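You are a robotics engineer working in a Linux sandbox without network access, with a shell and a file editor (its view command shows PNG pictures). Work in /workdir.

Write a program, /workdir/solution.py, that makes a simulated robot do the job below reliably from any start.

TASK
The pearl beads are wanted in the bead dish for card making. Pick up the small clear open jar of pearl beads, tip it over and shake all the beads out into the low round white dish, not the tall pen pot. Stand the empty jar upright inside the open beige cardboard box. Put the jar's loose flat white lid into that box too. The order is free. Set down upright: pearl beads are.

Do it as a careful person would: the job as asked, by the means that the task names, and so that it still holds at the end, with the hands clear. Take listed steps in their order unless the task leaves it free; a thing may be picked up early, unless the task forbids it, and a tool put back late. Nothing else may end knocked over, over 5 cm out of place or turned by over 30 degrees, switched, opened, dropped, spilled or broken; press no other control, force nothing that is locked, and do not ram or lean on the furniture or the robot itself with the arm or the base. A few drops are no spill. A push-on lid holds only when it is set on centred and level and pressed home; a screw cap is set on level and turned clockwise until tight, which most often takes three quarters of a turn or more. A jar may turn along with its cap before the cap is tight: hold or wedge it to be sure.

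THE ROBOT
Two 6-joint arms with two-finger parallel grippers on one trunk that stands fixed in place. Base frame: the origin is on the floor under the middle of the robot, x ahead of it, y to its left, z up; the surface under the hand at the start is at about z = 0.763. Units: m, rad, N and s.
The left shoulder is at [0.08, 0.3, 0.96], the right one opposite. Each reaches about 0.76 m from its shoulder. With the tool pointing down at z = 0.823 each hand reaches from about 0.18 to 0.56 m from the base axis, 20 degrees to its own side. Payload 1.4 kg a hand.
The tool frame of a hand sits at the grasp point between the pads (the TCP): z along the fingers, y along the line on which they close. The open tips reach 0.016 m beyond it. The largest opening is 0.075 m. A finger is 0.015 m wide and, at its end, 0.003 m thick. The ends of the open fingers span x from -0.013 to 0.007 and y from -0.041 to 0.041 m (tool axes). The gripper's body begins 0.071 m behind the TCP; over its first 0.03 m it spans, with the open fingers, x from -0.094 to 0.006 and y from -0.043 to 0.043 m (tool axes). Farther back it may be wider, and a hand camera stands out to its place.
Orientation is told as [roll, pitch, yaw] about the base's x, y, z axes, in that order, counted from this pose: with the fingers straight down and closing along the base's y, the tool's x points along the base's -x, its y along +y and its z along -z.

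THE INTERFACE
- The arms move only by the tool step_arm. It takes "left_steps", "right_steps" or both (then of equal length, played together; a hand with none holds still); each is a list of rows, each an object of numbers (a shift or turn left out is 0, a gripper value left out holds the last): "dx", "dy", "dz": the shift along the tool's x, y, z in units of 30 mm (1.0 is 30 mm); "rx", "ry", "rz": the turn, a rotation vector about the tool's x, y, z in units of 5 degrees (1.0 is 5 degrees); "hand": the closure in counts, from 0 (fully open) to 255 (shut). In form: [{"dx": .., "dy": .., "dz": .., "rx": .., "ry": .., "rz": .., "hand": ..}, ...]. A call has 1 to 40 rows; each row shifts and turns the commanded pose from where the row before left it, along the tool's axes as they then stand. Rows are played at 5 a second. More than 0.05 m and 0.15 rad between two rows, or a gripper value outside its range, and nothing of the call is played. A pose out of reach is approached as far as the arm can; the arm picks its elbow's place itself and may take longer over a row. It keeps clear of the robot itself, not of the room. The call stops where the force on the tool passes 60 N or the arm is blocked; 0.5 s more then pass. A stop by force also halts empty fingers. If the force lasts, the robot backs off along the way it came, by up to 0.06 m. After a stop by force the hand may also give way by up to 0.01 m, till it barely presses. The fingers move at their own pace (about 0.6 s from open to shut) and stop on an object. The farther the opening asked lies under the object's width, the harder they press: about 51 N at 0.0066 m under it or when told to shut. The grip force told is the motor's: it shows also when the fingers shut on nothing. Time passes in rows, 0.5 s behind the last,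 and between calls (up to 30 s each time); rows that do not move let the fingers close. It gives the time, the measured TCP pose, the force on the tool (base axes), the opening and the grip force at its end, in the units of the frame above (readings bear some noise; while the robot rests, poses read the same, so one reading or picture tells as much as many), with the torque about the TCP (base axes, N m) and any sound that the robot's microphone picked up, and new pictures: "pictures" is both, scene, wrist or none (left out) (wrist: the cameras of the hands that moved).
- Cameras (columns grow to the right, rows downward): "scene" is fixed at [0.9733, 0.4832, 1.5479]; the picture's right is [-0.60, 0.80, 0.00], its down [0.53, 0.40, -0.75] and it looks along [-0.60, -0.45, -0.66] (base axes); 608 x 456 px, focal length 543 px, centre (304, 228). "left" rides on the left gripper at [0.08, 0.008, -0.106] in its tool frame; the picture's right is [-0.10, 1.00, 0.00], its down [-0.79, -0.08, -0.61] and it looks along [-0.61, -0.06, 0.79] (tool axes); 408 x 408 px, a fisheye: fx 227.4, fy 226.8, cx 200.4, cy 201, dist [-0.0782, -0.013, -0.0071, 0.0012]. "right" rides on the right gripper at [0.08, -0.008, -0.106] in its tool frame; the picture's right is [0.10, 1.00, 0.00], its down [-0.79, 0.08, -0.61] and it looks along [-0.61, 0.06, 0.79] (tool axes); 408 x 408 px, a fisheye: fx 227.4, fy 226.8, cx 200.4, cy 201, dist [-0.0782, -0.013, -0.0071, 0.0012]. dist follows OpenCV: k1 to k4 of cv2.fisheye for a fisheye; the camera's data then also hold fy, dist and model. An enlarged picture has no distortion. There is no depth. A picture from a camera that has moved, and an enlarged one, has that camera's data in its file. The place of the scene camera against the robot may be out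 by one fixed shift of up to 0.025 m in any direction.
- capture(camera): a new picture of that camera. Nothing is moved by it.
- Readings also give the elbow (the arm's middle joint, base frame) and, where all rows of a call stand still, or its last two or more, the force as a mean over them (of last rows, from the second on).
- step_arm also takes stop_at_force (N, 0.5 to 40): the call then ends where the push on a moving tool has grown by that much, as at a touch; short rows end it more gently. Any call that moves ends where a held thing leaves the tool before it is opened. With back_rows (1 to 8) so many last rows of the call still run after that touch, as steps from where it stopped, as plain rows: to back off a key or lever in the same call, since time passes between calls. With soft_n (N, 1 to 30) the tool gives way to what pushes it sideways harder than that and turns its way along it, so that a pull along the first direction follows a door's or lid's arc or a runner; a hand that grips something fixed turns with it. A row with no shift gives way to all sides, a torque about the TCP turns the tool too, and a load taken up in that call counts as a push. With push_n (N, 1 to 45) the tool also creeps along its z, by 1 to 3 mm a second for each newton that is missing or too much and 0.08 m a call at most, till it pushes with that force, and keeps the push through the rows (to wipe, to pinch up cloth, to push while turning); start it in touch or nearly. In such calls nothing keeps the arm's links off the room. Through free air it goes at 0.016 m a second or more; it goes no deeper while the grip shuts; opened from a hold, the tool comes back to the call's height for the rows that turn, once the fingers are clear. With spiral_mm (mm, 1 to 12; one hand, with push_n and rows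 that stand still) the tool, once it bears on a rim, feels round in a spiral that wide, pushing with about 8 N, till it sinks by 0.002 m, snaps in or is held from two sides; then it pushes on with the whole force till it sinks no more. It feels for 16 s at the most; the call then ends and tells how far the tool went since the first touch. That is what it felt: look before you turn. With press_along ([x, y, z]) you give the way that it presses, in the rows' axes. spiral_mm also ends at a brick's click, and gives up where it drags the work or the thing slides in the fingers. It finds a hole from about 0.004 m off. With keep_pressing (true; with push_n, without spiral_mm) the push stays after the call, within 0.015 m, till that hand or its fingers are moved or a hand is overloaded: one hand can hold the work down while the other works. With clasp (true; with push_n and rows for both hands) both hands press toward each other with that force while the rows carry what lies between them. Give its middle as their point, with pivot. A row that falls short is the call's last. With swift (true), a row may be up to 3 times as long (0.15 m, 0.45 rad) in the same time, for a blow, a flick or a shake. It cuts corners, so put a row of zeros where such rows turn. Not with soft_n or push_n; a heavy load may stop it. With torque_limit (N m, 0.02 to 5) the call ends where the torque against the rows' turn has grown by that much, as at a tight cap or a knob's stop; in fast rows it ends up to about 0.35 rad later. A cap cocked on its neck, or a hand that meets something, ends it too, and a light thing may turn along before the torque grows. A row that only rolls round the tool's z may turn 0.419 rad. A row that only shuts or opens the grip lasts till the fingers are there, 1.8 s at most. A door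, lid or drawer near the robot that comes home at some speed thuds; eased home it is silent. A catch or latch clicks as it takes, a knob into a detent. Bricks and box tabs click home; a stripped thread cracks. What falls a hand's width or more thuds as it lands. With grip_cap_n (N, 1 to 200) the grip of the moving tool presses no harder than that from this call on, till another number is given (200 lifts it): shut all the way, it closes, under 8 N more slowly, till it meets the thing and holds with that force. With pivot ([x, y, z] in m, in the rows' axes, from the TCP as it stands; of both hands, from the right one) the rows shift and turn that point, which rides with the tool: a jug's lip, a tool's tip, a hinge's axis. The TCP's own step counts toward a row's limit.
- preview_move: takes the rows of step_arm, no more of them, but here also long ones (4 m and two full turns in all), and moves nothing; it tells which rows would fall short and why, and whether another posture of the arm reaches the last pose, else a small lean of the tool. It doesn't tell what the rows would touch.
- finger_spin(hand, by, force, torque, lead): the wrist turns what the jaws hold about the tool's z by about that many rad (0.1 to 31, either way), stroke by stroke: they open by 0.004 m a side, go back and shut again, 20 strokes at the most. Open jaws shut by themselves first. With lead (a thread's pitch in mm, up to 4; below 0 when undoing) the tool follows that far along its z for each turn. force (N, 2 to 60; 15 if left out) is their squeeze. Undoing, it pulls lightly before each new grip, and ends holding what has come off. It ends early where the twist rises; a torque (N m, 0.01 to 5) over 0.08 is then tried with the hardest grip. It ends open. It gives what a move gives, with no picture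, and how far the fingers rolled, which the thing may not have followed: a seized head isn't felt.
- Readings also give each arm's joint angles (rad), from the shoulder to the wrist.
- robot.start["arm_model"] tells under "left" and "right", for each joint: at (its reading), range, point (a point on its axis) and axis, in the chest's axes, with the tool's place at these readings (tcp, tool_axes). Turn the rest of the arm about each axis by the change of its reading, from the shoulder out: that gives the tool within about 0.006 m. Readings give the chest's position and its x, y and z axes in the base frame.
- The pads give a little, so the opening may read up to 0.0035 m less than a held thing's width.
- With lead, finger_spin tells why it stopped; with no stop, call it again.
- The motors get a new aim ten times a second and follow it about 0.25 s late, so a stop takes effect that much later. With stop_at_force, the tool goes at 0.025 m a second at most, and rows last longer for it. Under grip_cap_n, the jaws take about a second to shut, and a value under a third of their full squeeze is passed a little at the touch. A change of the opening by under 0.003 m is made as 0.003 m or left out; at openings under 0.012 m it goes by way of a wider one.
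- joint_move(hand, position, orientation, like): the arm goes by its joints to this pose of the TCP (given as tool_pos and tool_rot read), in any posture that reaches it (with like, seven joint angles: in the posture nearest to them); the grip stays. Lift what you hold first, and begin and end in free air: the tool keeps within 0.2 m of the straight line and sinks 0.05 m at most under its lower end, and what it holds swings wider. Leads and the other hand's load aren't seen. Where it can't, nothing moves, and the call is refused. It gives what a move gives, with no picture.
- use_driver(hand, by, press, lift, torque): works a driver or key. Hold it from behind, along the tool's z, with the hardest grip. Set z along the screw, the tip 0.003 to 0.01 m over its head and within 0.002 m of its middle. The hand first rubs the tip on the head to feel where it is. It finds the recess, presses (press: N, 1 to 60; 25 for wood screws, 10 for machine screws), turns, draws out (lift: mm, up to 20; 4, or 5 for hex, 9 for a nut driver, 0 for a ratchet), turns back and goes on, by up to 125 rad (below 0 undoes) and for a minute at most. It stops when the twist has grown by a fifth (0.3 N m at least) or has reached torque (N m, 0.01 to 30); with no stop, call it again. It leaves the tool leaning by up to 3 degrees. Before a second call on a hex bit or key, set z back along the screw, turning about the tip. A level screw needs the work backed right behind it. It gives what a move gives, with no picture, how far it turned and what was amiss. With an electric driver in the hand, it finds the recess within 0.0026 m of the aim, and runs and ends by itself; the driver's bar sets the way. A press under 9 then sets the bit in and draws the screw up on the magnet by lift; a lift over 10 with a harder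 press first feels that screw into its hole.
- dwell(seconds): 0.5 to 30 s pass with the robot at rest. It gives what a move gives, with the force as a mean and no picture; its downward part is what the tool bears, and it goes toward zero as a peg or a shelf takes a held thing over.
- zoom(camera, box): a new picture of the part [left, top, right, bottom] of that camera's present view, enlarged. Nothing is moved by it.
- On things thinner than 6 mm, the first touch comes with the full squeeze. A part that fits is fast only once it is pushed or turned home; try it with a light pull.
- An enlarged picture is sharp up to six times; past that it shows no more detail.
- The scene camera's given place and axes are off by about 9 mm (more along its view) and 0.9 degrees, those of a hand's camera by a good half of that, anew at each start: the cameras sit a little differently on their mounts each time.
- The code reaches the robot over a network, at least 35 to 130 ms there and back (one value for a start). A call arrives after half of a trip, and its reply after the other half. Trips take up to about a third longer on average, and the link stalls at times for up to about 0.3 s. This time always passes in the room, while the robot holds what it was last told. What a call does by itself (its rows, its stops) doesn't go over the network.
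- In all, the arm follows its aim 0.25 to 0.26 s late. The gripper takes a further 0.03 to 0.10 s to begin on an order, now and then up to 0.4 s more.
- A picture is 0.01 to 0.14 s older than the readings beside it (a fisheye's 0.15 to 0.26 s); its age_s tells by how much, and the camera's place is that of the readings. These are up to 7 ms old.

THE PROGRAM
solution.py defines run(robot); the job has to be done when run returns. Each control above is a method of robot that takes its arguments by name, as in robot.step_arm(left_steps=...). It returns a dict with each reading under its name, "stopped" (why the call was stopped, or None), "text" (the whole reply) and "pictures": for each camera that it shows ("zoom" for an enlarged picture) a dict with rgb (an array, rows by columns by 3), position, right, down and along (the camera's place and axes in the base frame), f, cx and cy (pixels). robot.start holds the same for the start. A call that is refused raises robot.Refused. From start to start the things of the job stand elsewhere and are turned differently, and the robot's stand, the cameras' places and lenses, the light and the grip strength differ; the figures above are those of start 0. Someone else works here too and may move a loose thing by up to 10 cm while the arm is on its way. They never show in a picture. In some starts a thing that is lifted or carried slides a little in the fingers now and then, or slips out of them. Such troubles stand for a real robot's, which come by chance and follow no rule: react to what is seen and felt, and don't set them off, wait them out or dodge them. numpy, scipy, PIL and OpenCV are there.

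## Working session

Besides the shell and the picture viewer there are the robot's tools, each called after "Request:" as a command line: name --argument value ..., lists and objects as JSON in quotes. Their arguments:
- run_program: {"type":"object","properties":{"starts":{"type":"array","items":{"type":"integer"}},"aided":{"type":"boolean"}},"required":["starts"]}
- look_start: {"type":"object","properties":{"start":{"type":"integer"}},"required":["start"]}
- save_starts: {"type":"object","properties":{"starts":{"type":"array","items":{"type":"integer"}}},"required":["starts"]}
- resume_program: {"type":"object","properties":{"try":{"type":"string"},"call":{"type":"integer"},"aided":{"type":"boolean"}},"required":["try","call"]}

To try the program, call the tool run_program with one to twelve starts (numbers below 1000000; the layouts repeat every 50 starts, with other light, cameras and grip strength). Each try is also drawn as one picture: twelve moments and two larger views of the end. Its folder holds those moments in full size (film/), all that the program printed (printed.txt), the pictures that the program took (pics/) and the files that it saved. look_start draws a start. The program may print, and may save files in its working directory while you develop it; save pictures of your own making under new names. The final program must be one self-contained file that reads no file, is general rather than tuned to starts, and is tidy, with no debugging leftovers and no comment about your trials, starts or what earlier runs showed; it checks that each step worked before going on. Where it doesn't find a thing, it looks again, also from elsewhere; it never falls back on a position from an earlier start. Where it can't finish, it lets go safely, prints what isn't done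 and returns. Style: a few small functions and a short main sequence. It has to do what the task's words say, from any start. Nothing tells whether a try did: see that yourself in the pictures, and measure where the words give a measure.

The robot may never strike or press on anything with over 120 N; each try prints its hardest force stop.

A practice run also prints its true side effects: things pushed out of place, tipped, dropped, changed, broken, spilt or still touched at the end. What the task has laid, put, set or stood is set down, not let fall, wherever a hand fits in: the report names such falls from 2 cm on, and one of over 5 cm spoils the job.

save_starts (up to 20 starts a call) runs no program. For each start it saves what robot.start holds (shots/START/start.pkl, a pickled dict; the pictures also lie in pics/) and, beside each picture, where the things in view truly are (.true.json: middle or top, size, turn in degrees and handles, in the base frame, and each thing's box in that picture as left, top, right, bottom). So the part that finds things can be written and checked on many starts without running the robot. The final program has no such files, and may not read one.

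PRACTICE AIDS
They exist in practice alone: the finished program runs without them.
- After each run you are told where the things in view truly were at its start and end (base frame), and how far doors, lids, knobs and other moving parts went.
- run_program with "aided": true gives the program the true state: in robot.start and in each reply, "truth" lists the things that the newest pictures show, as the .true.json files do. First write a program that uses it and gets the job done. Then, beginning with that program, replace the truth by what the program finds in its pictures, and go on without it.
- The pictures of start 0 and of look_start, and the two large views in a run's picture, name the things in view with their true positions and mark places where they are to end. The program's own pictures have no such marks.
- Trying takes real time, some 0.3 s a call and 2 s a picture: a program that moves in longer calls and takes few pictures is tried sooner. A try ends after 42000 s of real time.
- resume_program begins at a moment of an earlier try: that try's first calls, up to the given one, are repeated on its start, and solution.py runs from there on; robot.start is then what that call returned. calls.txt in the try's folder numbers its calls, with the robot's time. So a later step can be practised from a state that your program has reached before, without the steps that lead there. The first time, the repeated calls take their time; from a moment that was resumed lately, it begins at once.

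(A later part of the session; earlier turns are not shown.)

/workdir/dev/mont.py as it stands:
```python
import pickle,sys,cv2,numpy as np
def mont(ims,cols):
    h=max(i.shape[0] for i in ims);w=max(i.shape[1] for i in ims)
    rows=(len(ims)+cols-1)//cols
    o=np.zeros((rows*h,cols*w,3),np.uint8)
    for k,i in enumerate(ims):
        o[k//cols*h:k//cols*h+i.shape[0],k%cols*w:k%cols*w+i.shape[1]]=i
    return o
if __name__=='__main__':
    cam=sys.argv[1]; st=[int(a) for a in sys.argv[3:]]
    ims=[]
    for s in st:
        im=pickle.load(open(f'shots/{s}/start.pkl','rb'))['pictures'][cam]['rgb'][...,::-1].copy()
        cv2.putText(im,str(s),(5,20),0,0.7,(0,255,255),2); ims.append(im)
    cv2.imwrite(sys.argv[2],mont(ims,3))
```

View /workdir/dev/out/a.png

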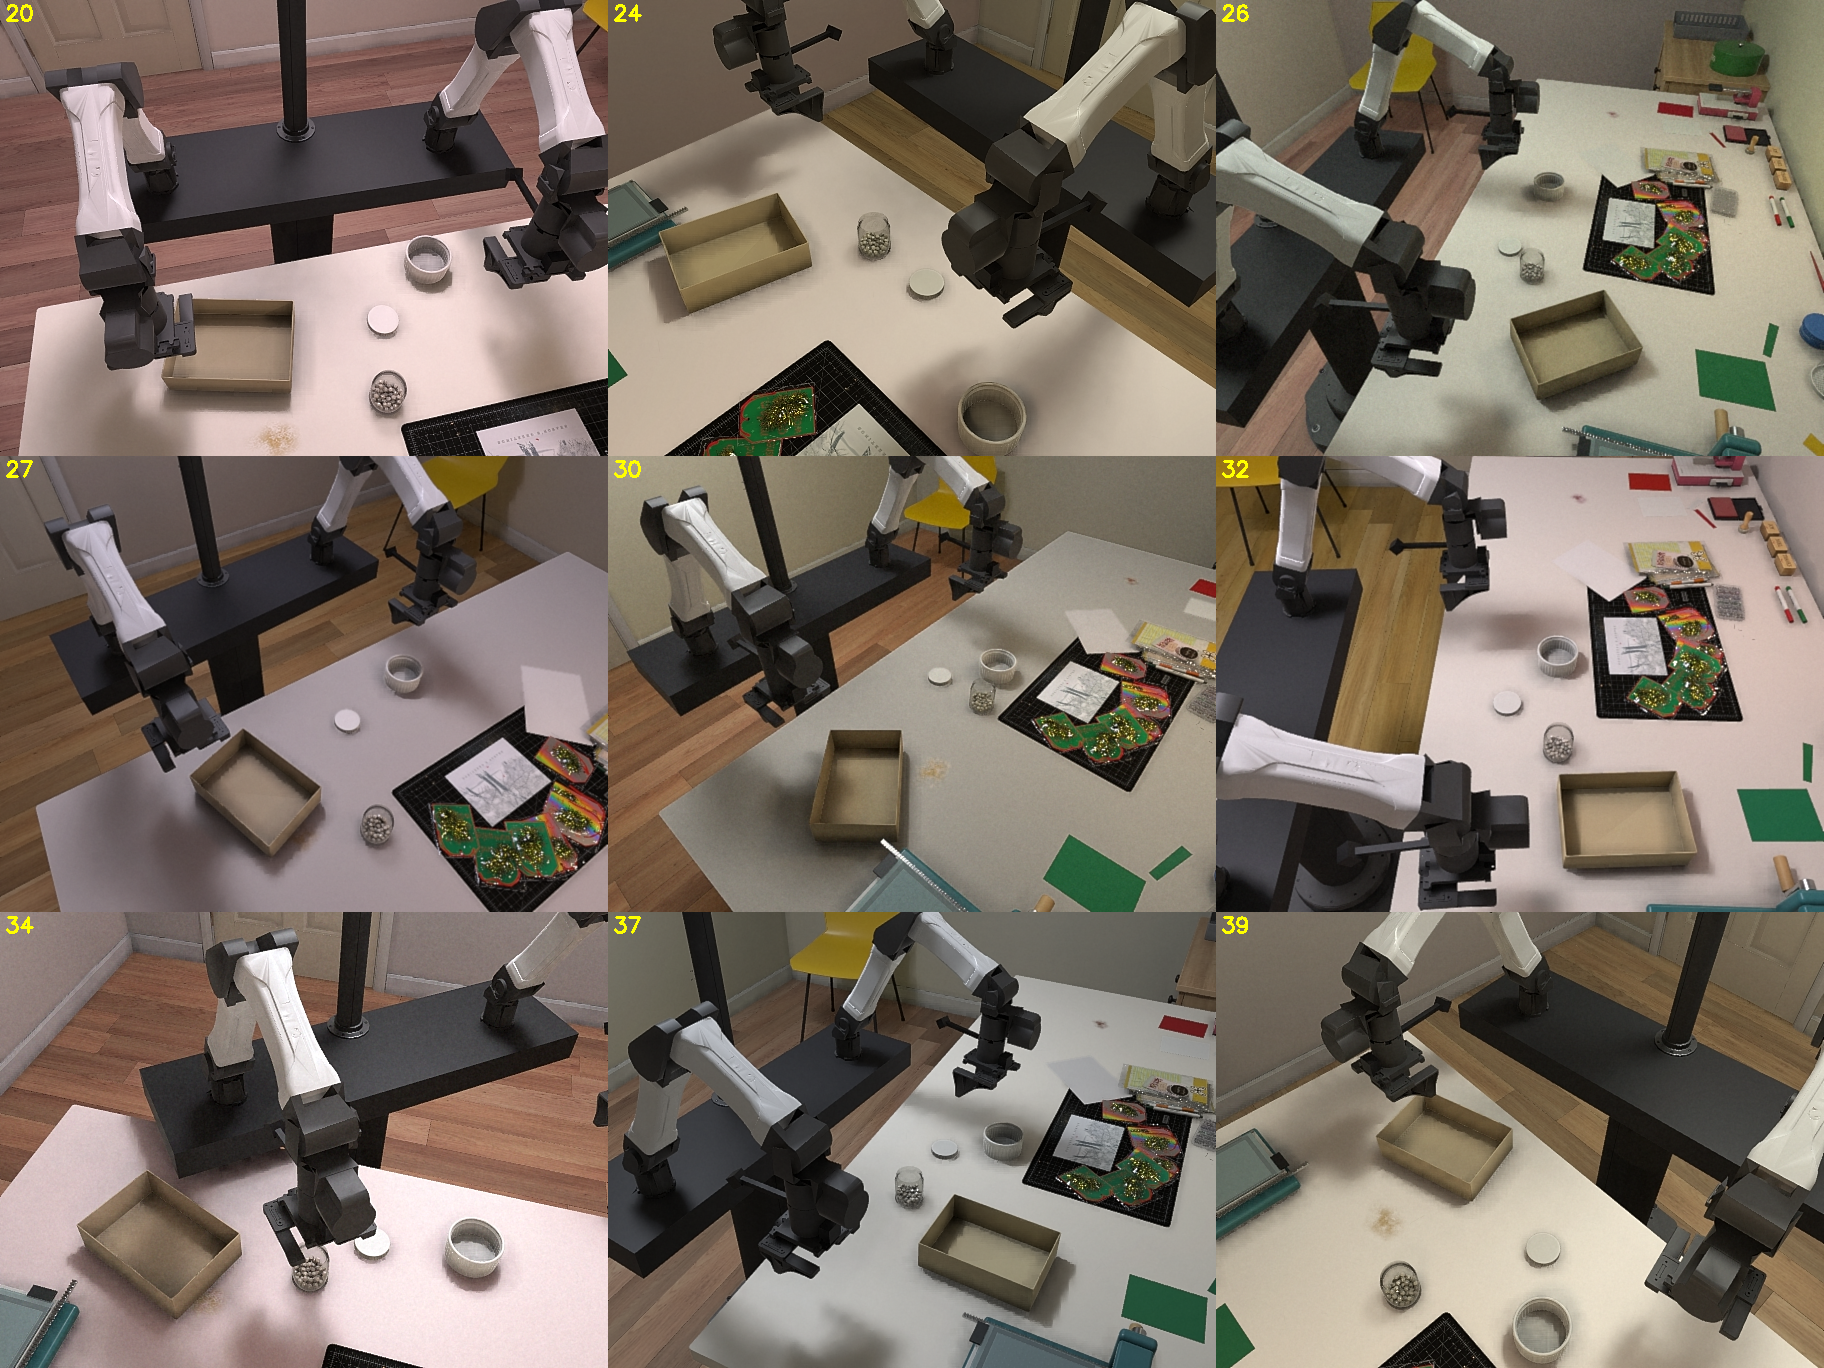

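View /workdir/dev/out/b.png

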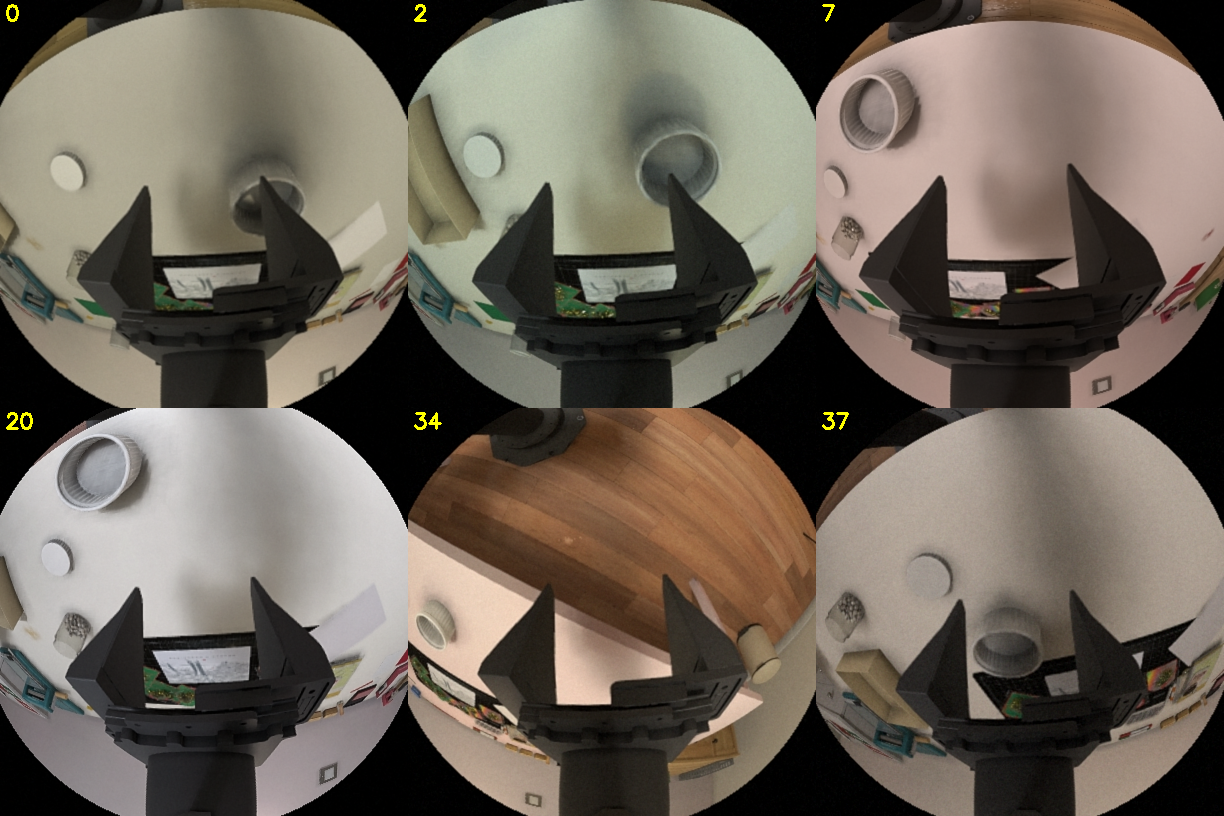

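```bash
cd /workdir; cat > solution.py <<'E'
import numpy as np, cv2, pickle
from scipy.spatial.transform import Rotation as Rot
R0=np.diag([-1.,1,-1])
def pose(r,h): return np.array(r[h+'_tool_pos']), Rot.from_euler('xyz',r[h+'_tool_rot']).as_matrix()@R0
def run(robot):
    s=robot.start
    print([k for k in s], dir(robot))
    out={}
    for n,b in dict(jar=[180,318,256,394],dish=[400,355,490,445],lid=[286,272,362,348],gl=[370,200,510,340],gr=[80,50,220,190]).items():
        r=robot.zoom(camera='scene',box=b); p=r['pictures']['zoom']; out[n]=p
        print(n,{k:(v if k!='rgb' else v.shape) for k,v in p.items()}, r['text'])
    r=robot.zoom(camera='left',box=[100,100,300,300]); p=r['pictures']['zoom']; out['l']=p
    print({k:(v if k!='rgb' else v.shape) for k,v in p.items()}, list(r))
    for i in range(3):
        r=robot.step_arm(left_steps=[{'dz':0}]); print(r['time_s'],r['left_tool_pos'],r['left_tool_rot'])
    r=robot.step_arm(left_steps=[{'dz':-1}]*3); print(r['text'])
    for i in range(3):
        r=robot.step_arm(left_steps=[{'dz':0}]); print(r['time_s'],r['left_tool_pos'],r['left_tool_rot'])
    for i in range(6):
        r=robot.step_arm(left_steps=[{'dx':-0.1}]); print(r['time_s'],r['left_tool_pos'],r['left_tool_rot'])
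    for i in range(6):
        r=robot.step_arm(left_steps=[{'dy':-0.1}]); print(r['time_s'],r['left_tool_pos'],r['left_tool_rot'])
    for i in range(6):
        r=robot.step_arm(left_steps=[{'dz':-0.1}]); print(r['time_s'],r['left_tool_pos'],r['left_tool_rot'])
    for i in range(6):
        r=robot.step_arm(left_steps=[{'dz':0.1}]); print(r['time_s'],r['left_tool_pos'],r['left_tool_rot'])
    r=robot.preview_move(left_steps=[{'dx':-10},{'dx':-10}]); print(r)
    r=robot.step_arm(left_steps=[{'ry':-1.5}]*6,pictures='both'); print(r['text'])
    r=robot.step_arm(left_steps=[{'rz':1.5}]*6,pictures='both'); print(r['text'])
    r=robot.zoom(camera='scene',box=[280,50,608,378]); out['g2']=r['pictures']['zoom']
    pickle.dump(out,open('probe.pkl','wb'))
E
```

```text
(no output)
```

Request:
run_program --starts '[0]' --aided true

```text
start 0: the program ran to its end; ended at 30 s after 41 calls; force stops 0; side effects: none; picture: runs/003_start0/film.png
truly, at the start (base frame, m): pearl beads jar middle [0.635, 0.046, 0.796], turned -95.0 degrees; bead dish middle [0.475, 0.37, 0.786], turned -39.0 degrees; card box top [0.521, -0.268, 0.764], turned -153.0 degrees; jar lid middle [0.43, 0.111, 0.769], turned -88.0 degrees; card box middle [0.521, -0.268, 0.793], turned -153.0 degrees; cover of the winter card middle [0.711, 0.302, 0.766], turned to -0.0 degrees (shut 0.0, open 170.0); paper sheet middle [0.634, 0.574, 0.764], its own corners [[0.608, 0.7, 0.763], [0.508, 0.603, 0.763], [0.659, 0.448, 0.766], [0.759, 0.546, 0.766]], 100% lying open; paper sheet middle [0.636, 0.579, 0.765], its own corners [[0.608, 0.704, 0.763], [0.51, 0.605, 0.763], [0.664, 0.454, 0.766], [0.762, 0.553, 0.766]], 100% lying open; craft mat middle [0.762, 0.324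, 0.764], turned -88.0 degrees; gift tag middle [0.745, 0.147, 0.772], turned -122.0 degrees; gift tag middle [0.754, 0.459, 0.775], turned -74.0 degrees; press cover plate middle [0.791, -0.365, 0.805], turned to 0.0 degrees (shut 0.0, open 108.0); press bed middle [0.793, -0.363, 0.797], slid to 0.0 (shut 0.0, open 0.25)
truly, at the end (base frame, m): pearl beads jar middle [0.635, 0.046, 0.796], turned -95.0 degrees; bead dish middle [0.475, 0.37, 0.786], turned -39.0 degrees; card box top [0.521, -0.268, 0.764], turned -153.0 degrees; jar lid middle [0.43, 0.111, 0.769], turned -88.0 degrees; card box middle [0.521, -0.268, 0.793], turned -153.0 degrees; cover of the winter card middle [0.711, 0.302, 0.766], turned to -0.0 degrees (shut 0.0, open 170.0); press cover plate middle [0.791, -0.365, 0.805], turned to 0.0 degrees (shut 0.0, open 108.0); press bed middle [0.793, -0.363, 0.797], slid to 0.0 (shut 0.0, open 0.25); gift tag middle [0.745, 0.147, 0.772], turned -122.0 degrees; craft mat middle [0.762, 0.324, 0.764], turned -88.0 degrees; paper sheet middle [0.634, 0.574, 0.764], its own corners [[0.608, 0.7, 0.763], [0.508, 0.603, 0.763], [0.659, 0.448, 0.766], [0.759, 0.546, 0.766]], 100% lying open; paper sheet middle [0.636, 0.579, 0.765], its own corners [[0.608, 0.704, 0.763], [0.51, 0.605, 0.763], [0.664, 0.454, 0.766], [0.762, 0.553, 0.766]], 100% lying open; gift tag middle [0.754, 0.459, 0.775], turned -74.0 degrees
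truly, parts that move: cover of the winter card turns from 0 (shut) to 170 (open) degrees: -0 at the start, -0 to -0 on the way, -0 at the end; press cover plate turns from 0 (shut) to 108 (open) degrees: 0 at the start, 0 to 0 on the way, 0 at the end; press bed slides from 0 (shut) to 250 (open) mm: 0 at the start, 0 to 0 on the way, 0 at the end
p_z': [0.763, 0.766]}, {'name': 'press bed', 'centre': [0.793, -0.363, 0.797], 'moves': 'slides', 'axis': [1.0, 0.04, 0.0], 'now': 0.0, 'shut_open': [0.0, 0.25]}, {'name': 'paper sheet', 'centre': [0.634, 0.574, 0.764], 'corners': [[0.759, 0.546, 0.766], [0.608, 0.7, 0.763], [0.508, 0.603, 0.763], [0.659, 0.448, 0.766]], 'top_z': 0.766, 'own_corners': [[0.608, 0.7, 0.763], [0.508, 0.603, 0.763], [0.659, 0.448, 0.766], [0.759, 0.546, 0.766]], 'lies_open': 1.0}, {'name': 'paper sheet', 'centre': [0.636, 0.579, 0.765], 'corners': [[0.762, 0.553, 0.766], [0.608, 0.704, 0.763], [0.51, 0.605, 0.763], [0.664, 0.454, 0.766]], 'top_z': 0.767, 'own_corners': [[0.608, 0.704, 0.763], [0.51, 0.605, 0.763], [0.664, 0.454, 0.766], [0.762, 0.553, 0.766]], 'lies_open': 1.0}, {'name': 'gift tag', 'centre': [0.754, 0.459, 0.775], 'size': [0.09, 0.106, 0.01], 'yaw': -74.0, 'tilt': 5, 'foot_top_z': [0.766, 0.784]}], 'pictures': {}}
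time_s: 27.8
left_tool_pos: [0.4152, 0.2849, 0.9748]
left_tool_rot: [0.0, -0.773, -0.004]
left_contact_force: [4.4, 0.4, 2.4]
left_ft_torque: [-0.06, 0.09, -0.03]
left_grip_width: 0.075
left_grasp_force: 0.0
left_joint angles: [0.056, -0.188, 0.0, 2.166, 0.391, 1.607, 0.038]
left_elbow: [0.0311, 0.302, 1.2192]
right_tool_pos: [0.3955, -0.3026, 0.8838]
right_tool_rot: [-0.003, 0.007, -0.001]
right_contact_force: [0.5, -0.3, -0.1]
right_ft_torque: [0.0, 0.02, -0.01]
right_grip_width: 0.075
right_grasp_force: 0.1
right_joint angles: [-0.005, 0.468, 0.0, 1.63, 1.049, 1.574, -0.003]
right_elbow: [0.1991, -0.301, 1.1959]
left joints allow a turn about the tool's z of: [2.094, -2.094]
chest position: [0.0, 0.0001, 0.96]
chest axes: [[1.0, 0.0, 0.0], [0.0, 1.0, 0.0], [0.0, 0.0, 1.0]]
time_s: 29.6
left_tool_pos: [0.414, 0.2841, 0.9738]
left_tool_rot: [0.602, -0.522, -0.943]
left_contact_force: [5.0, 0.3, 2.4]
left_ft_torque: [-0.04, 0.07, -0.02]
left_grip_width: 0.075
left_grasp_force: 0.0
left_joint angles: [0.178, -0.206, 0.0, 2.22, 0.361, 1.696, -0.649]
left_elbow: [0.0269, 0.306, 1.218]
right_tool_pos: [0.3955, -0.3026, 0.8838]
right_tool_rot: [-0.003, 0.007, -0.001]
right_contact_force: [0.1, -0.6, -0.5]
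right_ft_torque: [-0.02, 0.02, 0.01]
right_grip_width: 0.075
right_grasp_force: 0.1
right_joint angles: [-0.005, 0.468, 0.0, 1.63, 1.049, 1.574, -0.003]
right_elbow: [0.1991, -0.301, 1.1959]
left joints allow a turn about the tool's z of: [1.396, -2.793]
chest position: [0.0, 0.0001, 0.96]
chest axes: [[1.0, 0.0, 0.0], [0.0, 1.0, 0.0], [0.0, 0.0, 1.0]]
```

```bash
cd /workdir; ls runs/003_start0 runs/003_start0/pics; cut -c1-420 runs/003_start0/printed.txt | grep -v -E '^(right_|chest|left_(c|f|g|e|j)|time_s)' | head -70; python - <<'E'
import pickle,cv2,sys
sys.path.insert(0,'dev')
from mont import mont
o=pickle.load(open('runs/003_start0/probe.pkl','rb'))
cv2.imwrite('dev/out/a.png',mont([p['rgb'][...,::-1] for p in o.values()],3))
E
```

```text
runs/003_start0:
calls.txt
film
film.png
pics
printed.txt
probe.pkl
solution.py

runs/003_start0/pics:
000_left.json
000_left.png
000_right.json
000_right.png
000_scene.json
000_scene.png
001_zoom.json
001_zoom.png
002_zoom.json
002_zoom.png
003_zoom.json
003_zoom.png
004_zoom.json
004_zoom.png
005_zoom.json
005_zoom.png
006_zoom.json
006_zoom.png
043_left.json
043_left.png
043_scene.json
043_scene.png
044_left.json
044_left.png
044_scene.json
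044_scene.png
045_zoom.json
045_zoom.png
['stopped', 'text', 'time_s', 'left_tool_pos', 'left_tool_rot', 'left_contact_force', 'left_ft_torque', 'left_grip_width', 'left_grasp_force', 'left_joint angles', 'left_elbow', 'right_tool_pos', 'right_tool_rot', 'right_contact_force', 'right_ft_torque', 'right_grip_width', 'right_grasp_force', 'right_joint angles', 'right_elbow', 'chest position', 'chest axes', 'truth', 'pictures', 'arm_model'] ['Refused', '__class
jar {'position': array([0.9733, 0.4832, 1.5479]), 'right': array([-0.601 ,  0.7993,  0.    ]), 'down': array([ 0.5254,  0.3951, -0.7536]), 'along': array([-0.6023, -0.4529, -0.6574]), 'f': 3255.7, 'cx': 820.0, 'cy': -540.0, 'age_s': 0.039, 'rgb': (456, 608, 3)} 6.00 times; it has an f, cx and cy of its own
dish {'position': array([0.9733, 0.4832, 1.5479]), 'right': array([-0.601 ,  0.7993,  0.    ]), 'down': array([ 0.5254,  0.3951, -0.7536]), 'along': array([-0.6023, -0.4529, -0.6574]), 'f': 2749.2, 'cx': -410.4, 'cy': -643.5, 'age_s': 0.039, 'rgb': (456, 608, 3)} 5.07 times; it has an f, cx and cy of its own
lid {'position': array([0.9733, 0.4832, 1.5479]), 'right': array([-0.601 ,  0.7993,  0.    ]), 'down': array([ 0.5254,  0.3951, -0.7536]), 'along': array([-0.6023, -0.4529, -0.6574]), 'f': 3255.7, 'cx': 184.0, 'cy': -264.0, 'age_s': 0.039, 'rgb': (456, 608, 3)} 6.00 times; it has an f, cx and cy of its own
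gl {'position': array([0.9733, 0.4832, 1.5479]), 'right': array([-0.601 ,  0.7993,  0.    ]), 'down': array([ 0.5254,  0.3951, -0.7536]), 'along': array([-0.6023, -0.4529, -0.6574]), 'f': 1767.4, 'cx': -139.0, 'cy': 91.2, 'age_s': 0.039, 'rgb': (456, 608, 3)} 3.26 times; it has an f, cx and cy of its own
gr {'position': array([0.9733, 0.4832, 1.5479]), 'right': array([-0.601 ,  0.7993,  0.    ]), 'down': array([ 0.5254,  0.3951, -0.7536]), 'along': array([-0.6023, -0.4529, -0.6574]), 'f': 1767.4, 'cx': 805.6, 'cy': 579.8, 'age_s': 0.039, 'rgb': (456, 608, 3)} 3.26 times; it has an f, cx and cy of its own
{'position': array([0.3164, 0.3106, 0.9914]), 'right': array([0.0981, 0.9952, 0.0046]), 'down': array([ 0.7885, -0.0806,  0.6097]), 'along': array([ 0.6072, -0.0562, -0.7927]), 'f': 382.3, 'cx': 204.8, 'cy': 206.2, 'age_s': 0.179, 'rgb': (408, 408, 3)} ['stopped', 'text', '1.68 times; it has an f, cx and cy of its own', 'truth', 'pictures']
1.4 [0.3961, 0.3028, 0.8847] [0.005, 0.004, 0.0]
2.2 [0.3961, 0.3028, 0.8847] [0.005, 0.004, 0.0]
3.0 [0.3961, 0.3028, 0.8847] [0.005, 0.004, 0.0]
left_tool_pos: [0.3944, 0.3026, 0.9682]
left_tool_rot: [0.004, 0.023, -0.002]
left joints allow a turn about the tool's z of: [2.094, -2.094]
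5.0 [0.3944, 0.303, 0.9683] [0.004, 0.023, 0.0]
5.7 [0.3944, 0.303, 0.9683] [0.004, 0.023, 0.0]
6.5 [0.3944, 0.303, 0.9683] [0.004, 0.023, 0.0]
7.3 [0.3982, 0.3025, 0.972] [0.005, 0.009, -0.002]
8.1 [0.4011, 0.303, 0.9753] [0.006, -0.003, 0.0]
8.9 [0.4042, 0.3028, 0.9752] [0.006, -0.002, -0.002]
9.7 [0.4072, 0.3028, 0.9757] [0.006, -0.002, -0.002]
10.5 [0.4103, 0.3031, 0.9758] [0.006, -0.002, -0.002]
11.3 [0.4136, 0.303, 0.9751] [0.006, -0.002, 0.0]
12.1 [0.4139, 0.3004, 0.9762] [0.004, -0.003, -0.003]
12.9 [0.414, 0.2985, 0.976] [0.004, -0.003, -0.003]
13.7 [0.4134, 0.2949, 0.9762] [0.004, -0.002, -0.003]
14.5 [0.4138, 0.2922, 0.9761] [0.004, -0.002, -0.003]
15.2 [0.4136, 0.2889, 0.9761] [0.004, -0.002, -0.003]
16.0 [0.4134, 0.2855, 0.9762] [0.004, -0.002, -0.003]
16.8 [0.4129, 0.2853, 0.978] [0.004, 0.0, -0.003]
17.6 [0.4132, 0.2852, 0.9815] [0.004, -0.002, -0.003]
18.4 [0.4133, 0.2851, 0.9855] [0.003, -0.003, -0.003]
19.2 [0.4132, 0.2856, 0.9873] [0.004, 0.0, -0.003]
20.2 [0.4132, 0.2852, 0.991] [0.004, 0.0, -0.003]
21.0 [0.4139, 0.2854, 0.9934] [0.003, -0.003, -0.003]
21.9 [0.4146, 0.2852, 0.9927] [0.003, -0.005, -0.003]
22.7 [0.4151, 0.2851, 0.9902] [0.003, -0.005, -0.003]
23.5 [0.4148, 0.2852, 0.9859] [0.003, -0.002, -0.002]
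24.3 [0.4145, 0.2851, 0.9823] [0.004, 0.002, -0.004]
25.1 [0.4147, 0.2853, 0.9791] [0.004, 0.002, -0.002]
25.9 [0.4158, 0.285, 0.9762] [0.003, -0.002, -0.002]
{'stopped': None, 'text': 'left hand would fall short: row 1, 2 (row 1: joint 4 at its end (1 is at the shoulder); short by 0.261 m and 0.0 rad; no clear posture reaches the last pose from here)', 'left hand would fall short': 'row 1, 2 (row 1: joint 4 at its end (1 is at the shoulder); short by 0.261 m and 0.0 rad; no clear posture reaches the last pose from here)', 'truth': [{'name': 'pearl beads jar', 'centre': [0
left_tool_pos: [0.4152, 0.2849, 0.9748]
left_tool_rot: [0.0, -0.773, -0.004]
left joints allow a turn about the tool's z of: [2.094, -2.094]
left_tool_pos: [0.414, 0.2841, 0.9738]
left_tool_rot: [0.602, -0.522, -0.943]
left joints allow a turn about the tool's z of: [1.396, -2.793]
```

View /workdir/dev/out/a.png

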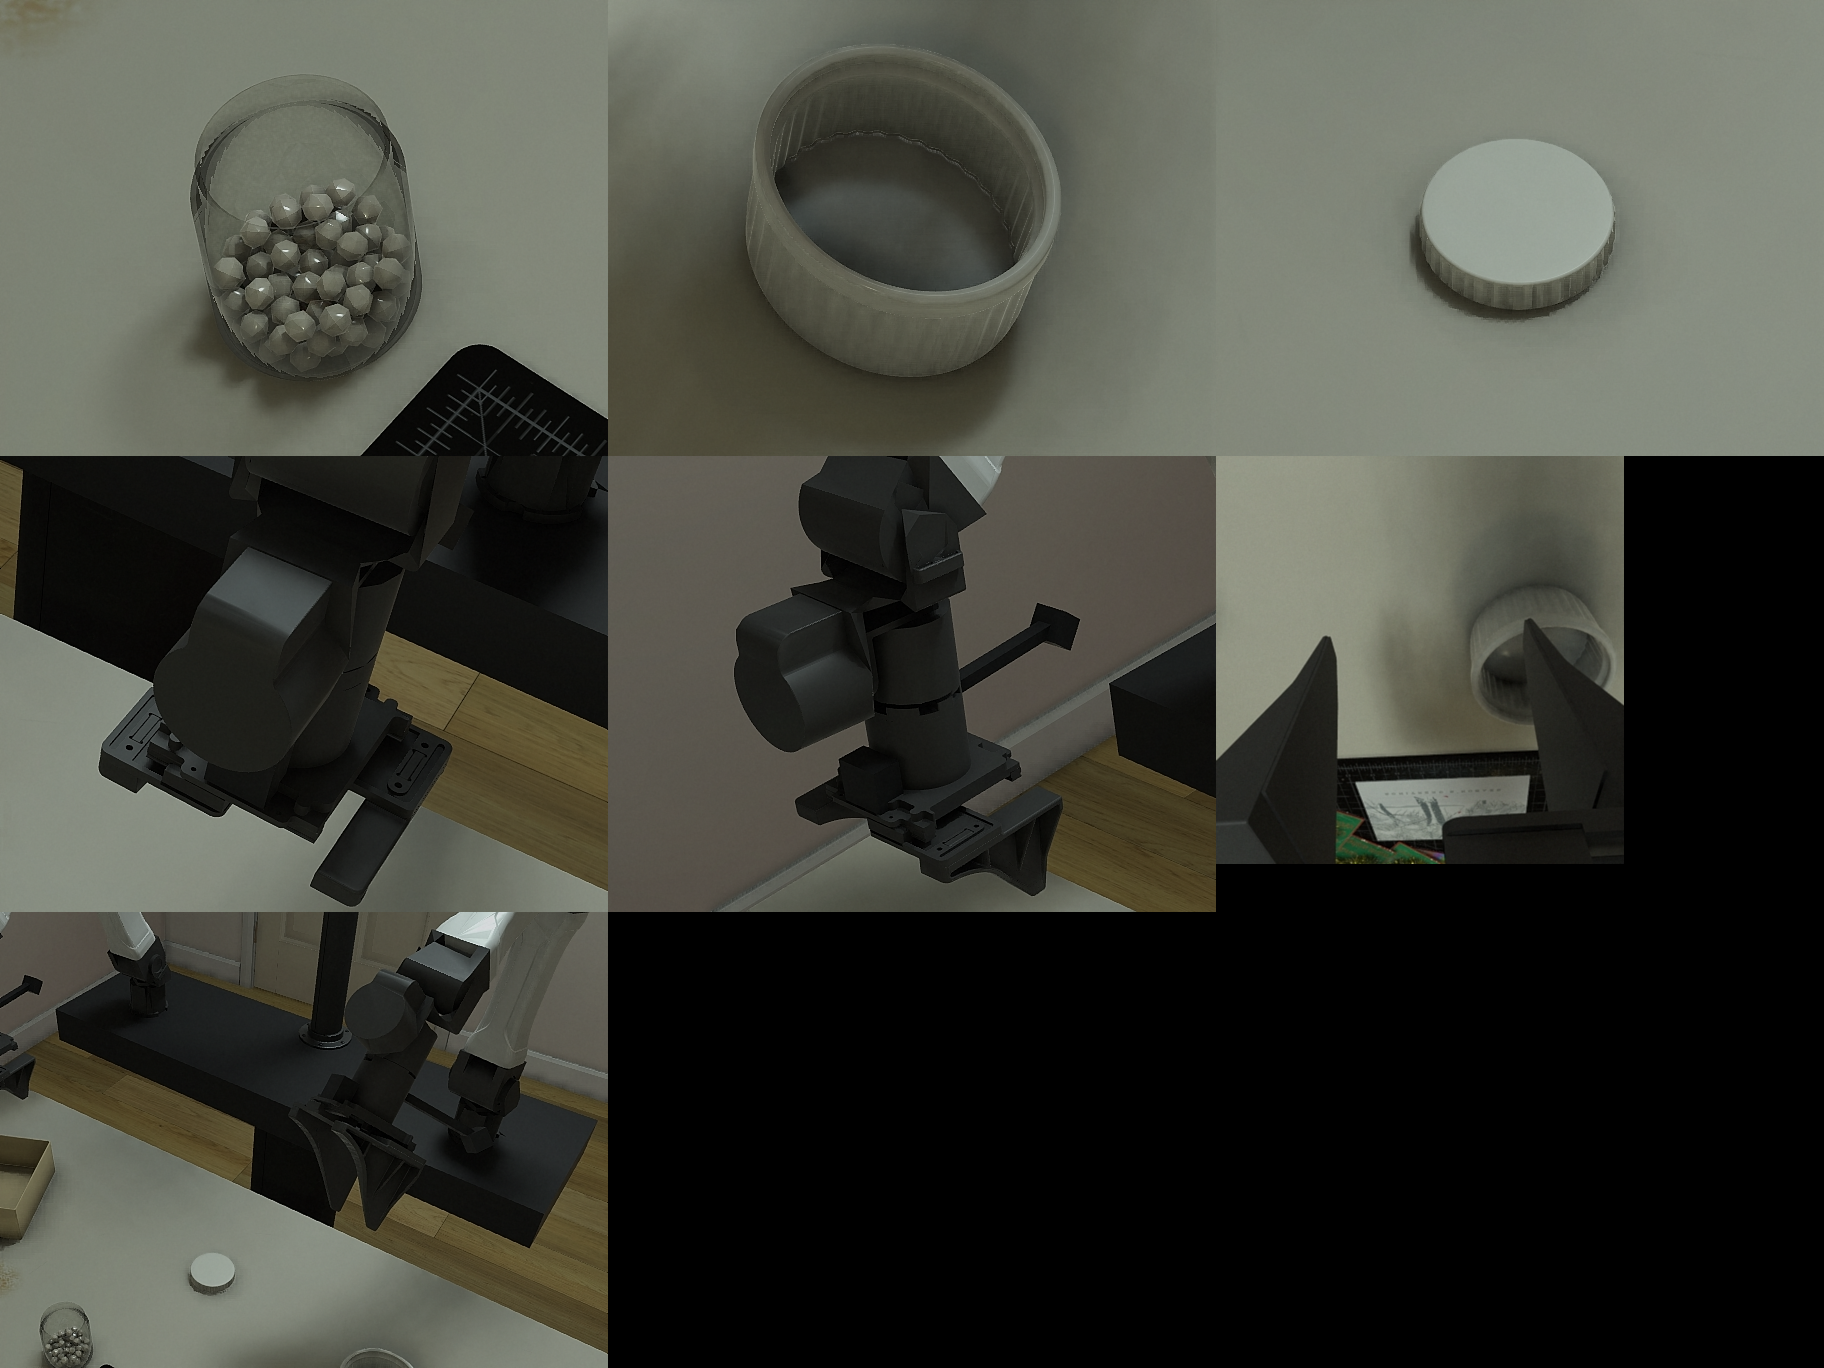

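```bash
cd /workdir; cat > dev/kin.py <<'E'
import numpy as np, cv2, pickle
from scipy.spatial.transform import Rotation as Rot
R0=np.diag([-1.,1,-1]); UP=np.array([0,0,1.])
SIDE={'left':0.3,'right':-0.3}
def pose(r,h): return np.array(r[h+'_tool_pos']), Rot.from_euler('xyz',r[h+'_tool_rot']).as_matrix()@R0
def rot(axis,deg): return Rot.from_rotvec(np.radians(deg)*np.asarray(axis,float)).as_matrix()
def ik(hand,p,R):
    """p (...,3), R (...,3,3) -> q (...,6), margin (rad), link4 pitch"""
    x,z=R[...,0],R[...,2]
    w=p-0.166*z-0.0438*x-[0.06,SIDE[hand],0.96]
    q1=np.arctan2(w[...,1],w[...,0]); c,s=np.cos(q1),np.sin(q1)
    out=np.stack([c,s,0*c],-1); lat=np.stack([-s,c,0*c],-1)
    q5=np.arcsin(np.clip((z*lat).sum(-1),-1,1))
    a=np.arctan2((z*out).sum(-1),z[...,2])%(2*np.pi)
    x0=np.cos(a)[...,None]*out-np.sin(a)[...,None]*UP
    q6=np.arctan2((np.cross(x0,x)*z).sum(-1),(x0*x).sum(-1))
    r=np.hypot(w[...,0],w[...,1])-0.02-0.0742*np.sin(a); h=w[...,2]-0.0742*np.cos(a)
    d=np.hypot(r,h); L1,L2=0.264,0.2522
    bend=np.arccos(np.clip((d*d-L1*L1-L2*L2)/(2*L1*L2),-1,1))
    q2=np.arctan2(r,h)-np.arctan2(L2*np.sin(bend),L1+L2*np.cos(bend))
    q3=bend+0.24; q4=a-q2-q3
    m=np.min([2.0-abs(q1),q2+1.536,2.059-q2,bend-0.25,3.054-q3,1.536-abs(q4),1.536-abs(q5),2.059-abs(q6)],0)
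    return np.stack([q1,q2,q3,q4,q5,q6],-1),m
def project(pic,P):
    d=np.asarray(P)-pic['position']
    X,Y,Z=d@pic['right'],d@pic['down'],d@pic['along']
    if pic.get('model')=='fisheye':
        r=np.hypot(X,Y)+1e-12; t=np.arctan2(r,Z); k=pic['dist']; t2=t*t
        s=t*(1+t2*(k[0]+t2*(k[1]+t2*(k[2]+t2*k[3]))))/r
        return np.stack([pic['cx']+pic['f']*s*X,pic['cy']+pic['fy']*s*Y],-1)
    return np.stack([pic['cx']+pic['f']*X/Z,pic['cy']+pic['f']*Y/Z],-1)
class Arm:
    def __init__(s,robot,hand): s.robot,s.hand,s.r=robot,hand,robot.start
    @property
    def pose(s): return pose(s.r,s.hand)
    def play(s,rows,**kw):
        for i in range(0,len(rows),40):
            s.r=s.robot.step_arm(**{s.hand+'_steps':rows[i:i+40]},**kw)
            if s.r['stopped']: print('STOP',s.r['stopped']); return False
        return True
    def follow(s,poses,**kw):
        p,R=s.pose; rows=[]
        for p2,R2 in poses:
            d=R.T@(p2-p)/0.03; w=Rot.from_matrix(R.T@R2).as_rotvec(degrees=True)/5
            rows.append(dict(zip(['dx','dy','dz','rx','ry','rz'],map(float,[*d,*w])))); p,R=p2,R2
        return s.play(rows,**kw)
    def line(s,p2,R2,step=0.025,turn=6,**kw):
        p,R=s.pose; w=Rot.from_matrix(R2@R.T).as_rotvec()
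        n=int(max(np.linalg.norm(p2-p)/step,np.degrees(np.linalg.norm(w))/turn))+1
        return s.follow([(p+(p2-p)*t,Rot.from_rotvec(w*t).as_matrix()@R) for t in np.arange(1,n+1)/n],**kw)
    def goto(s,p2,R2,tol=0.002,**kw):
        p2=np.asarray(p2,float)
        for i in range(4):
            if not s.line(p2,R2,**kw): return False
            if np.linalg.norm(s.pose[0]-p2)<tol: break
        return True
    def grip(s,v,**kw): return s.play([{'hand':v}]*4,**kw)
def zoom_at(robot,pic,P,half,cam='scene'):
    u,v=project(pic,P); h=half*pic['f']/np.linalg.norm(P-pic['position']); H,W=pic['rgb'].shape[:2]
    return robot.zoom(camera=cam,box=[int(max(0,u-h*W/H)),int(max(0,v-h)),int(min(W,u+h*W/H)),int(min(H,v+h))])['pictures']['zoom']
def truth(r,n): return next(t for t in r['truth'] if t['name']==n and 'centre' in t)
E
cat > dev/e2.py <<'E'
def run(robot):
    s=robot.start; sc=s['pictures']['scene']; out=[]
    a=Arm(robot,'left')
    P=np.array([0.45,0.12,0.95]); v=P-sc['position']; v/=np.linalg.norm(v)
    # tool x along the view, tool y along the view
    def shot(tag):
        p,R=a.pose; print(tag,ik('left',p,R),a.r['left_joint angles'])
        z=zoom_at(robot,sc,p-0.11*R[:,2]-0.02*R[:,0],0.15); out.append((tag,z,p,R,a.r['left_grip_width'],a.r['left_joint angles']))
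    y=np.array([0,1.,0]); y-=v*(y@v); y/=np.linalg.norm(y)
    R=np.stack([v,y,np.cross(v,y)],1)
    a.goto(P,R); shot('x')
    a.play([{'hand':58}]*4); shot('x58'); a.grip(0)
    for d in (90,-90):
        R2=R@rot([0,0,1],d); a.goto(P,R); a.goto(P,R2); shot('y%d'%d)
    a.goto(P,R)
    J=np.array(truth(s,'pearl beads jar')['centre'])
    az=np.degrees(np.arctan2(J[1]-0.3,J[0]-0.06))
    R=rot(UP,az)@rot([0,1,0],-50)@R0
    G=J+[0,0,0.017]
    a.goto(G-0.07*R[:,2]+[0,0,0.05],R)
    for back in (0.07,0.04):
        a.goto(G-back*R[:,2],R)
        r=robot.capture(camera='left'); pic=r['pictures']['left']; out.append(('w',pic,*a.pose,r['truth'],0))
        out.append(('wz',zoom_at(robot,pic,J,0.06,'left'),*a.pose,0,0))
    pickle.dump(out,open('probe.pkl','wb'))
E
cat dev/kin.py dev/e2.py > solution.py
```

```text
(no output)
```

Request:
run_program --starts '[10]' --aided true

```text
start 10: the program ran to its end; ended at 31 s after 27 calls; force stops 0; side effects: none; picture: runs/004_start10/film.png
truly, at the start (base frame, m): pearl beads jar middle [0.555, 0.006, 0.783], turned 16.0 degrees; bead dish middle [0.427, 0.255, 0.773], turned -145.0 degrees; card box top [0.508, -0.226, 0.751], turned 49.0 degrees; jar lid middle [0.5, 0.108, 0.756], turned -91.0 degrees; card box middle [0.508, -0.226, 0.78], turned 49.0 degrees; cover of the winter card middle [0.79, 0.285, 0.753], turned to -0.0 degrees (shut 0.0, open 170.0); paper sheet middle [0.726, 0.561, 0.752], its own corners [[0.707, 0.688, 0.75], [0.602, 0.596, 0.75], [0.746, 0.434, 0.753], [0.85, 0.527, 0.753]], 100% lying open; paper sheet middle [0.729, 0.566, 0.752], its own corners [[0.707, 0.692, 0.75], [0.604, 0.597, 0.75], [0.751, 0.439, 0.753], [0.854, 0.534, 0.753]], 100%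 lying open
truly, at the end (base frame, m): pearl beads jar middle [0.555, 0.006, 0.783], turned 16.0 degrees; bead dish middle [0.427, 0.255, 0.773], turned -145.0 degrees; card box top [0.508, -0.226, 0.751], turned 49.0 degrees; jar lid middle [0.5, 0.108, 0.756], turned -91.0 degrees; card box middle [0.508, -0.226, 0.78], turned 49.0 degrees; gift tag middle [0.817, 0.129, 0.76], turned -124.0 degrees; cover of the winter card middle [0.79, 0.285, 0.753], turned to -0.0 degrees (shut 0.0, open 170.0); winter card middle [0.79, 0.285, 0.753], turned -90.0 degrees; gift tag middle [0.898, 0.155, 0.761], turned -131.0 degrees; craft mat middle [0.843, 0.305, 0.751], turned -91.0 degrees
truly, parts that move: cover of the winter card turns from 0 (shut) to 170 (open) degrees: -0 at the start, -0 to -0 on the way, -0 at the end
x (array([-0.54720585,  0.16284882,  1.91919002,  0.34515912,  0.38016711,
       -0.29337455]), np.float64(1.1348099806806082)) [0.546, 0.162, 0.0, 1.92, 0.346, 1.95, 0.293]
x58 (array([-0.5516112 ,  0.1615046 ,  1.92140941,  0.34658323,  0.38652544,
       -0.29592154]), np.float64(1.1325905904910465)) [0.552, 0.162, 0.0, 1.92, 0.349, 1.958, 0.297]
y90 (array([-0.69552853,  0.19513968,  2.0162459 ,  0.26291734,  0.47835155,
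        1.15375388]), np.float64(0.9052461166438299)) [0.696, 0.195, 0.0, 2.016, 0.265, 2.049, -1.152]
y-90 (array([-0.45887564,  0.01550564,  2.19361229,  0.19474317,  0.31893196,
       -1.80029083]), np.float64(0.25870917077949107)) [0.459, 0.016, 0.0, 2.194, 0.195, 1.888, 1.801]
```

```bash
cd /workdir; cat > dev/v2.py <<'E'
import sys; sys.path.insert(0,'dev')
from kin import *; from mont import mont
o=pickle.load(open('runs/004_start10/probe.pkl','rb'))
ims=[]
for tag,z,p,R,w,q in o[:4]:
    im=np.clip((z['rgb'][...,::-1]/255.)**0.5*255,0,255).astype(np.uint8).copy()
    im=cv2.resize(im,None,fx=1.5,fy=1.5)
    ax=1 if tag[0]=='x' else 0
    base=p-(0.044*R[:,0] if ax==1 else 0)
    for a in np.arange(-0.14,0.141,0.02):
        for b in np.arange(-0.26,0.03,0.02):
            u,v=project(z,base+a*R[:,ax]+b*R[:,2])*1.5
            cv2.circle(im,(int(u),int(v)),2,(0,0,255) if abs(a)<1e-6 or abs(b)<1e-6 else (0,255,255) if round(a*100)%10 and round(b*100)%10 else (255,0,0),-1)
    cv2.putText(im,tag+' %.3f'%w,(5,25),0,0.8,(0,255,0),2); ims.append(im)
cv2.imwrite('dev/out/a.png',mont(ims,2))
cv2.imwrite('dev/out/b.png',mont([cv2.resize(x[1]['rgb'][...,::-1],None,fx=1.6,fy=1.6) for x in o[4:]],2))
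for x in o[4:]: print({k:v for k,v in x[1].items() if k!='rgb'})
E
python dev/v2.py
```

```text
{'position': array([0.3991, 0.1082, 0.8515]), 'right': array([0.5597, 0.8249, 0.079 ]), 'down': array([-0.0145, -0.0856,  0.9962]), 'along': array([ 0.8286, -0.5588, -0.0359]), 'f': 227.4, 'cx': 200.4, 'cy': 201.0, 'fy': 226.8, 'dist': array([-0.0782, -0.013 , -0.0071,  0.0012]), 'model': 'fisheye', 'age_s': 0.174}
{'position': array([0.3991, 0.1082, 0.8515]), 'right': array([0.5598, 0.8248, 0.079 ]), 'down': array([-0.0145, -0.0856,  0.9962]), 'along': array([ 0.8285, -0.5588, -0.0359]), 'f': 523.8, 'cx': 215.0, 'cy': 414.8, 'age_s': 0.19}
{'position': array([0.4199, 0.0952, 0.8324]), 'right': array([0.561 , 0.8242, 0.0774]), 'down': array([-0.0111, -0.0859,  0.9963]), 'along': array([ 0.8278, -0.5597, -0.039 ]), 'f': 227.4, 'cx': 200.4, 'cy': 201.0, 'fy': 226.8, 'dist': array([-0.0782, -0.013 , -0.0071,  0.0012]), 'model': 'fisheye', 'age_s': 0.163}
{'position': array([0.4199, 0.0953, 0.8324]), 'right': array([0.561 , 0.8242, 0.0772]), 'down': array([-0.0109, -0.0858,  0.9963]), 'along': array([ 0.8278, -0.5596, -0.0391]), 'f': 443.3, 'cx': 212.3, 'cy': 358.6, 'age_s': 0.18}
```

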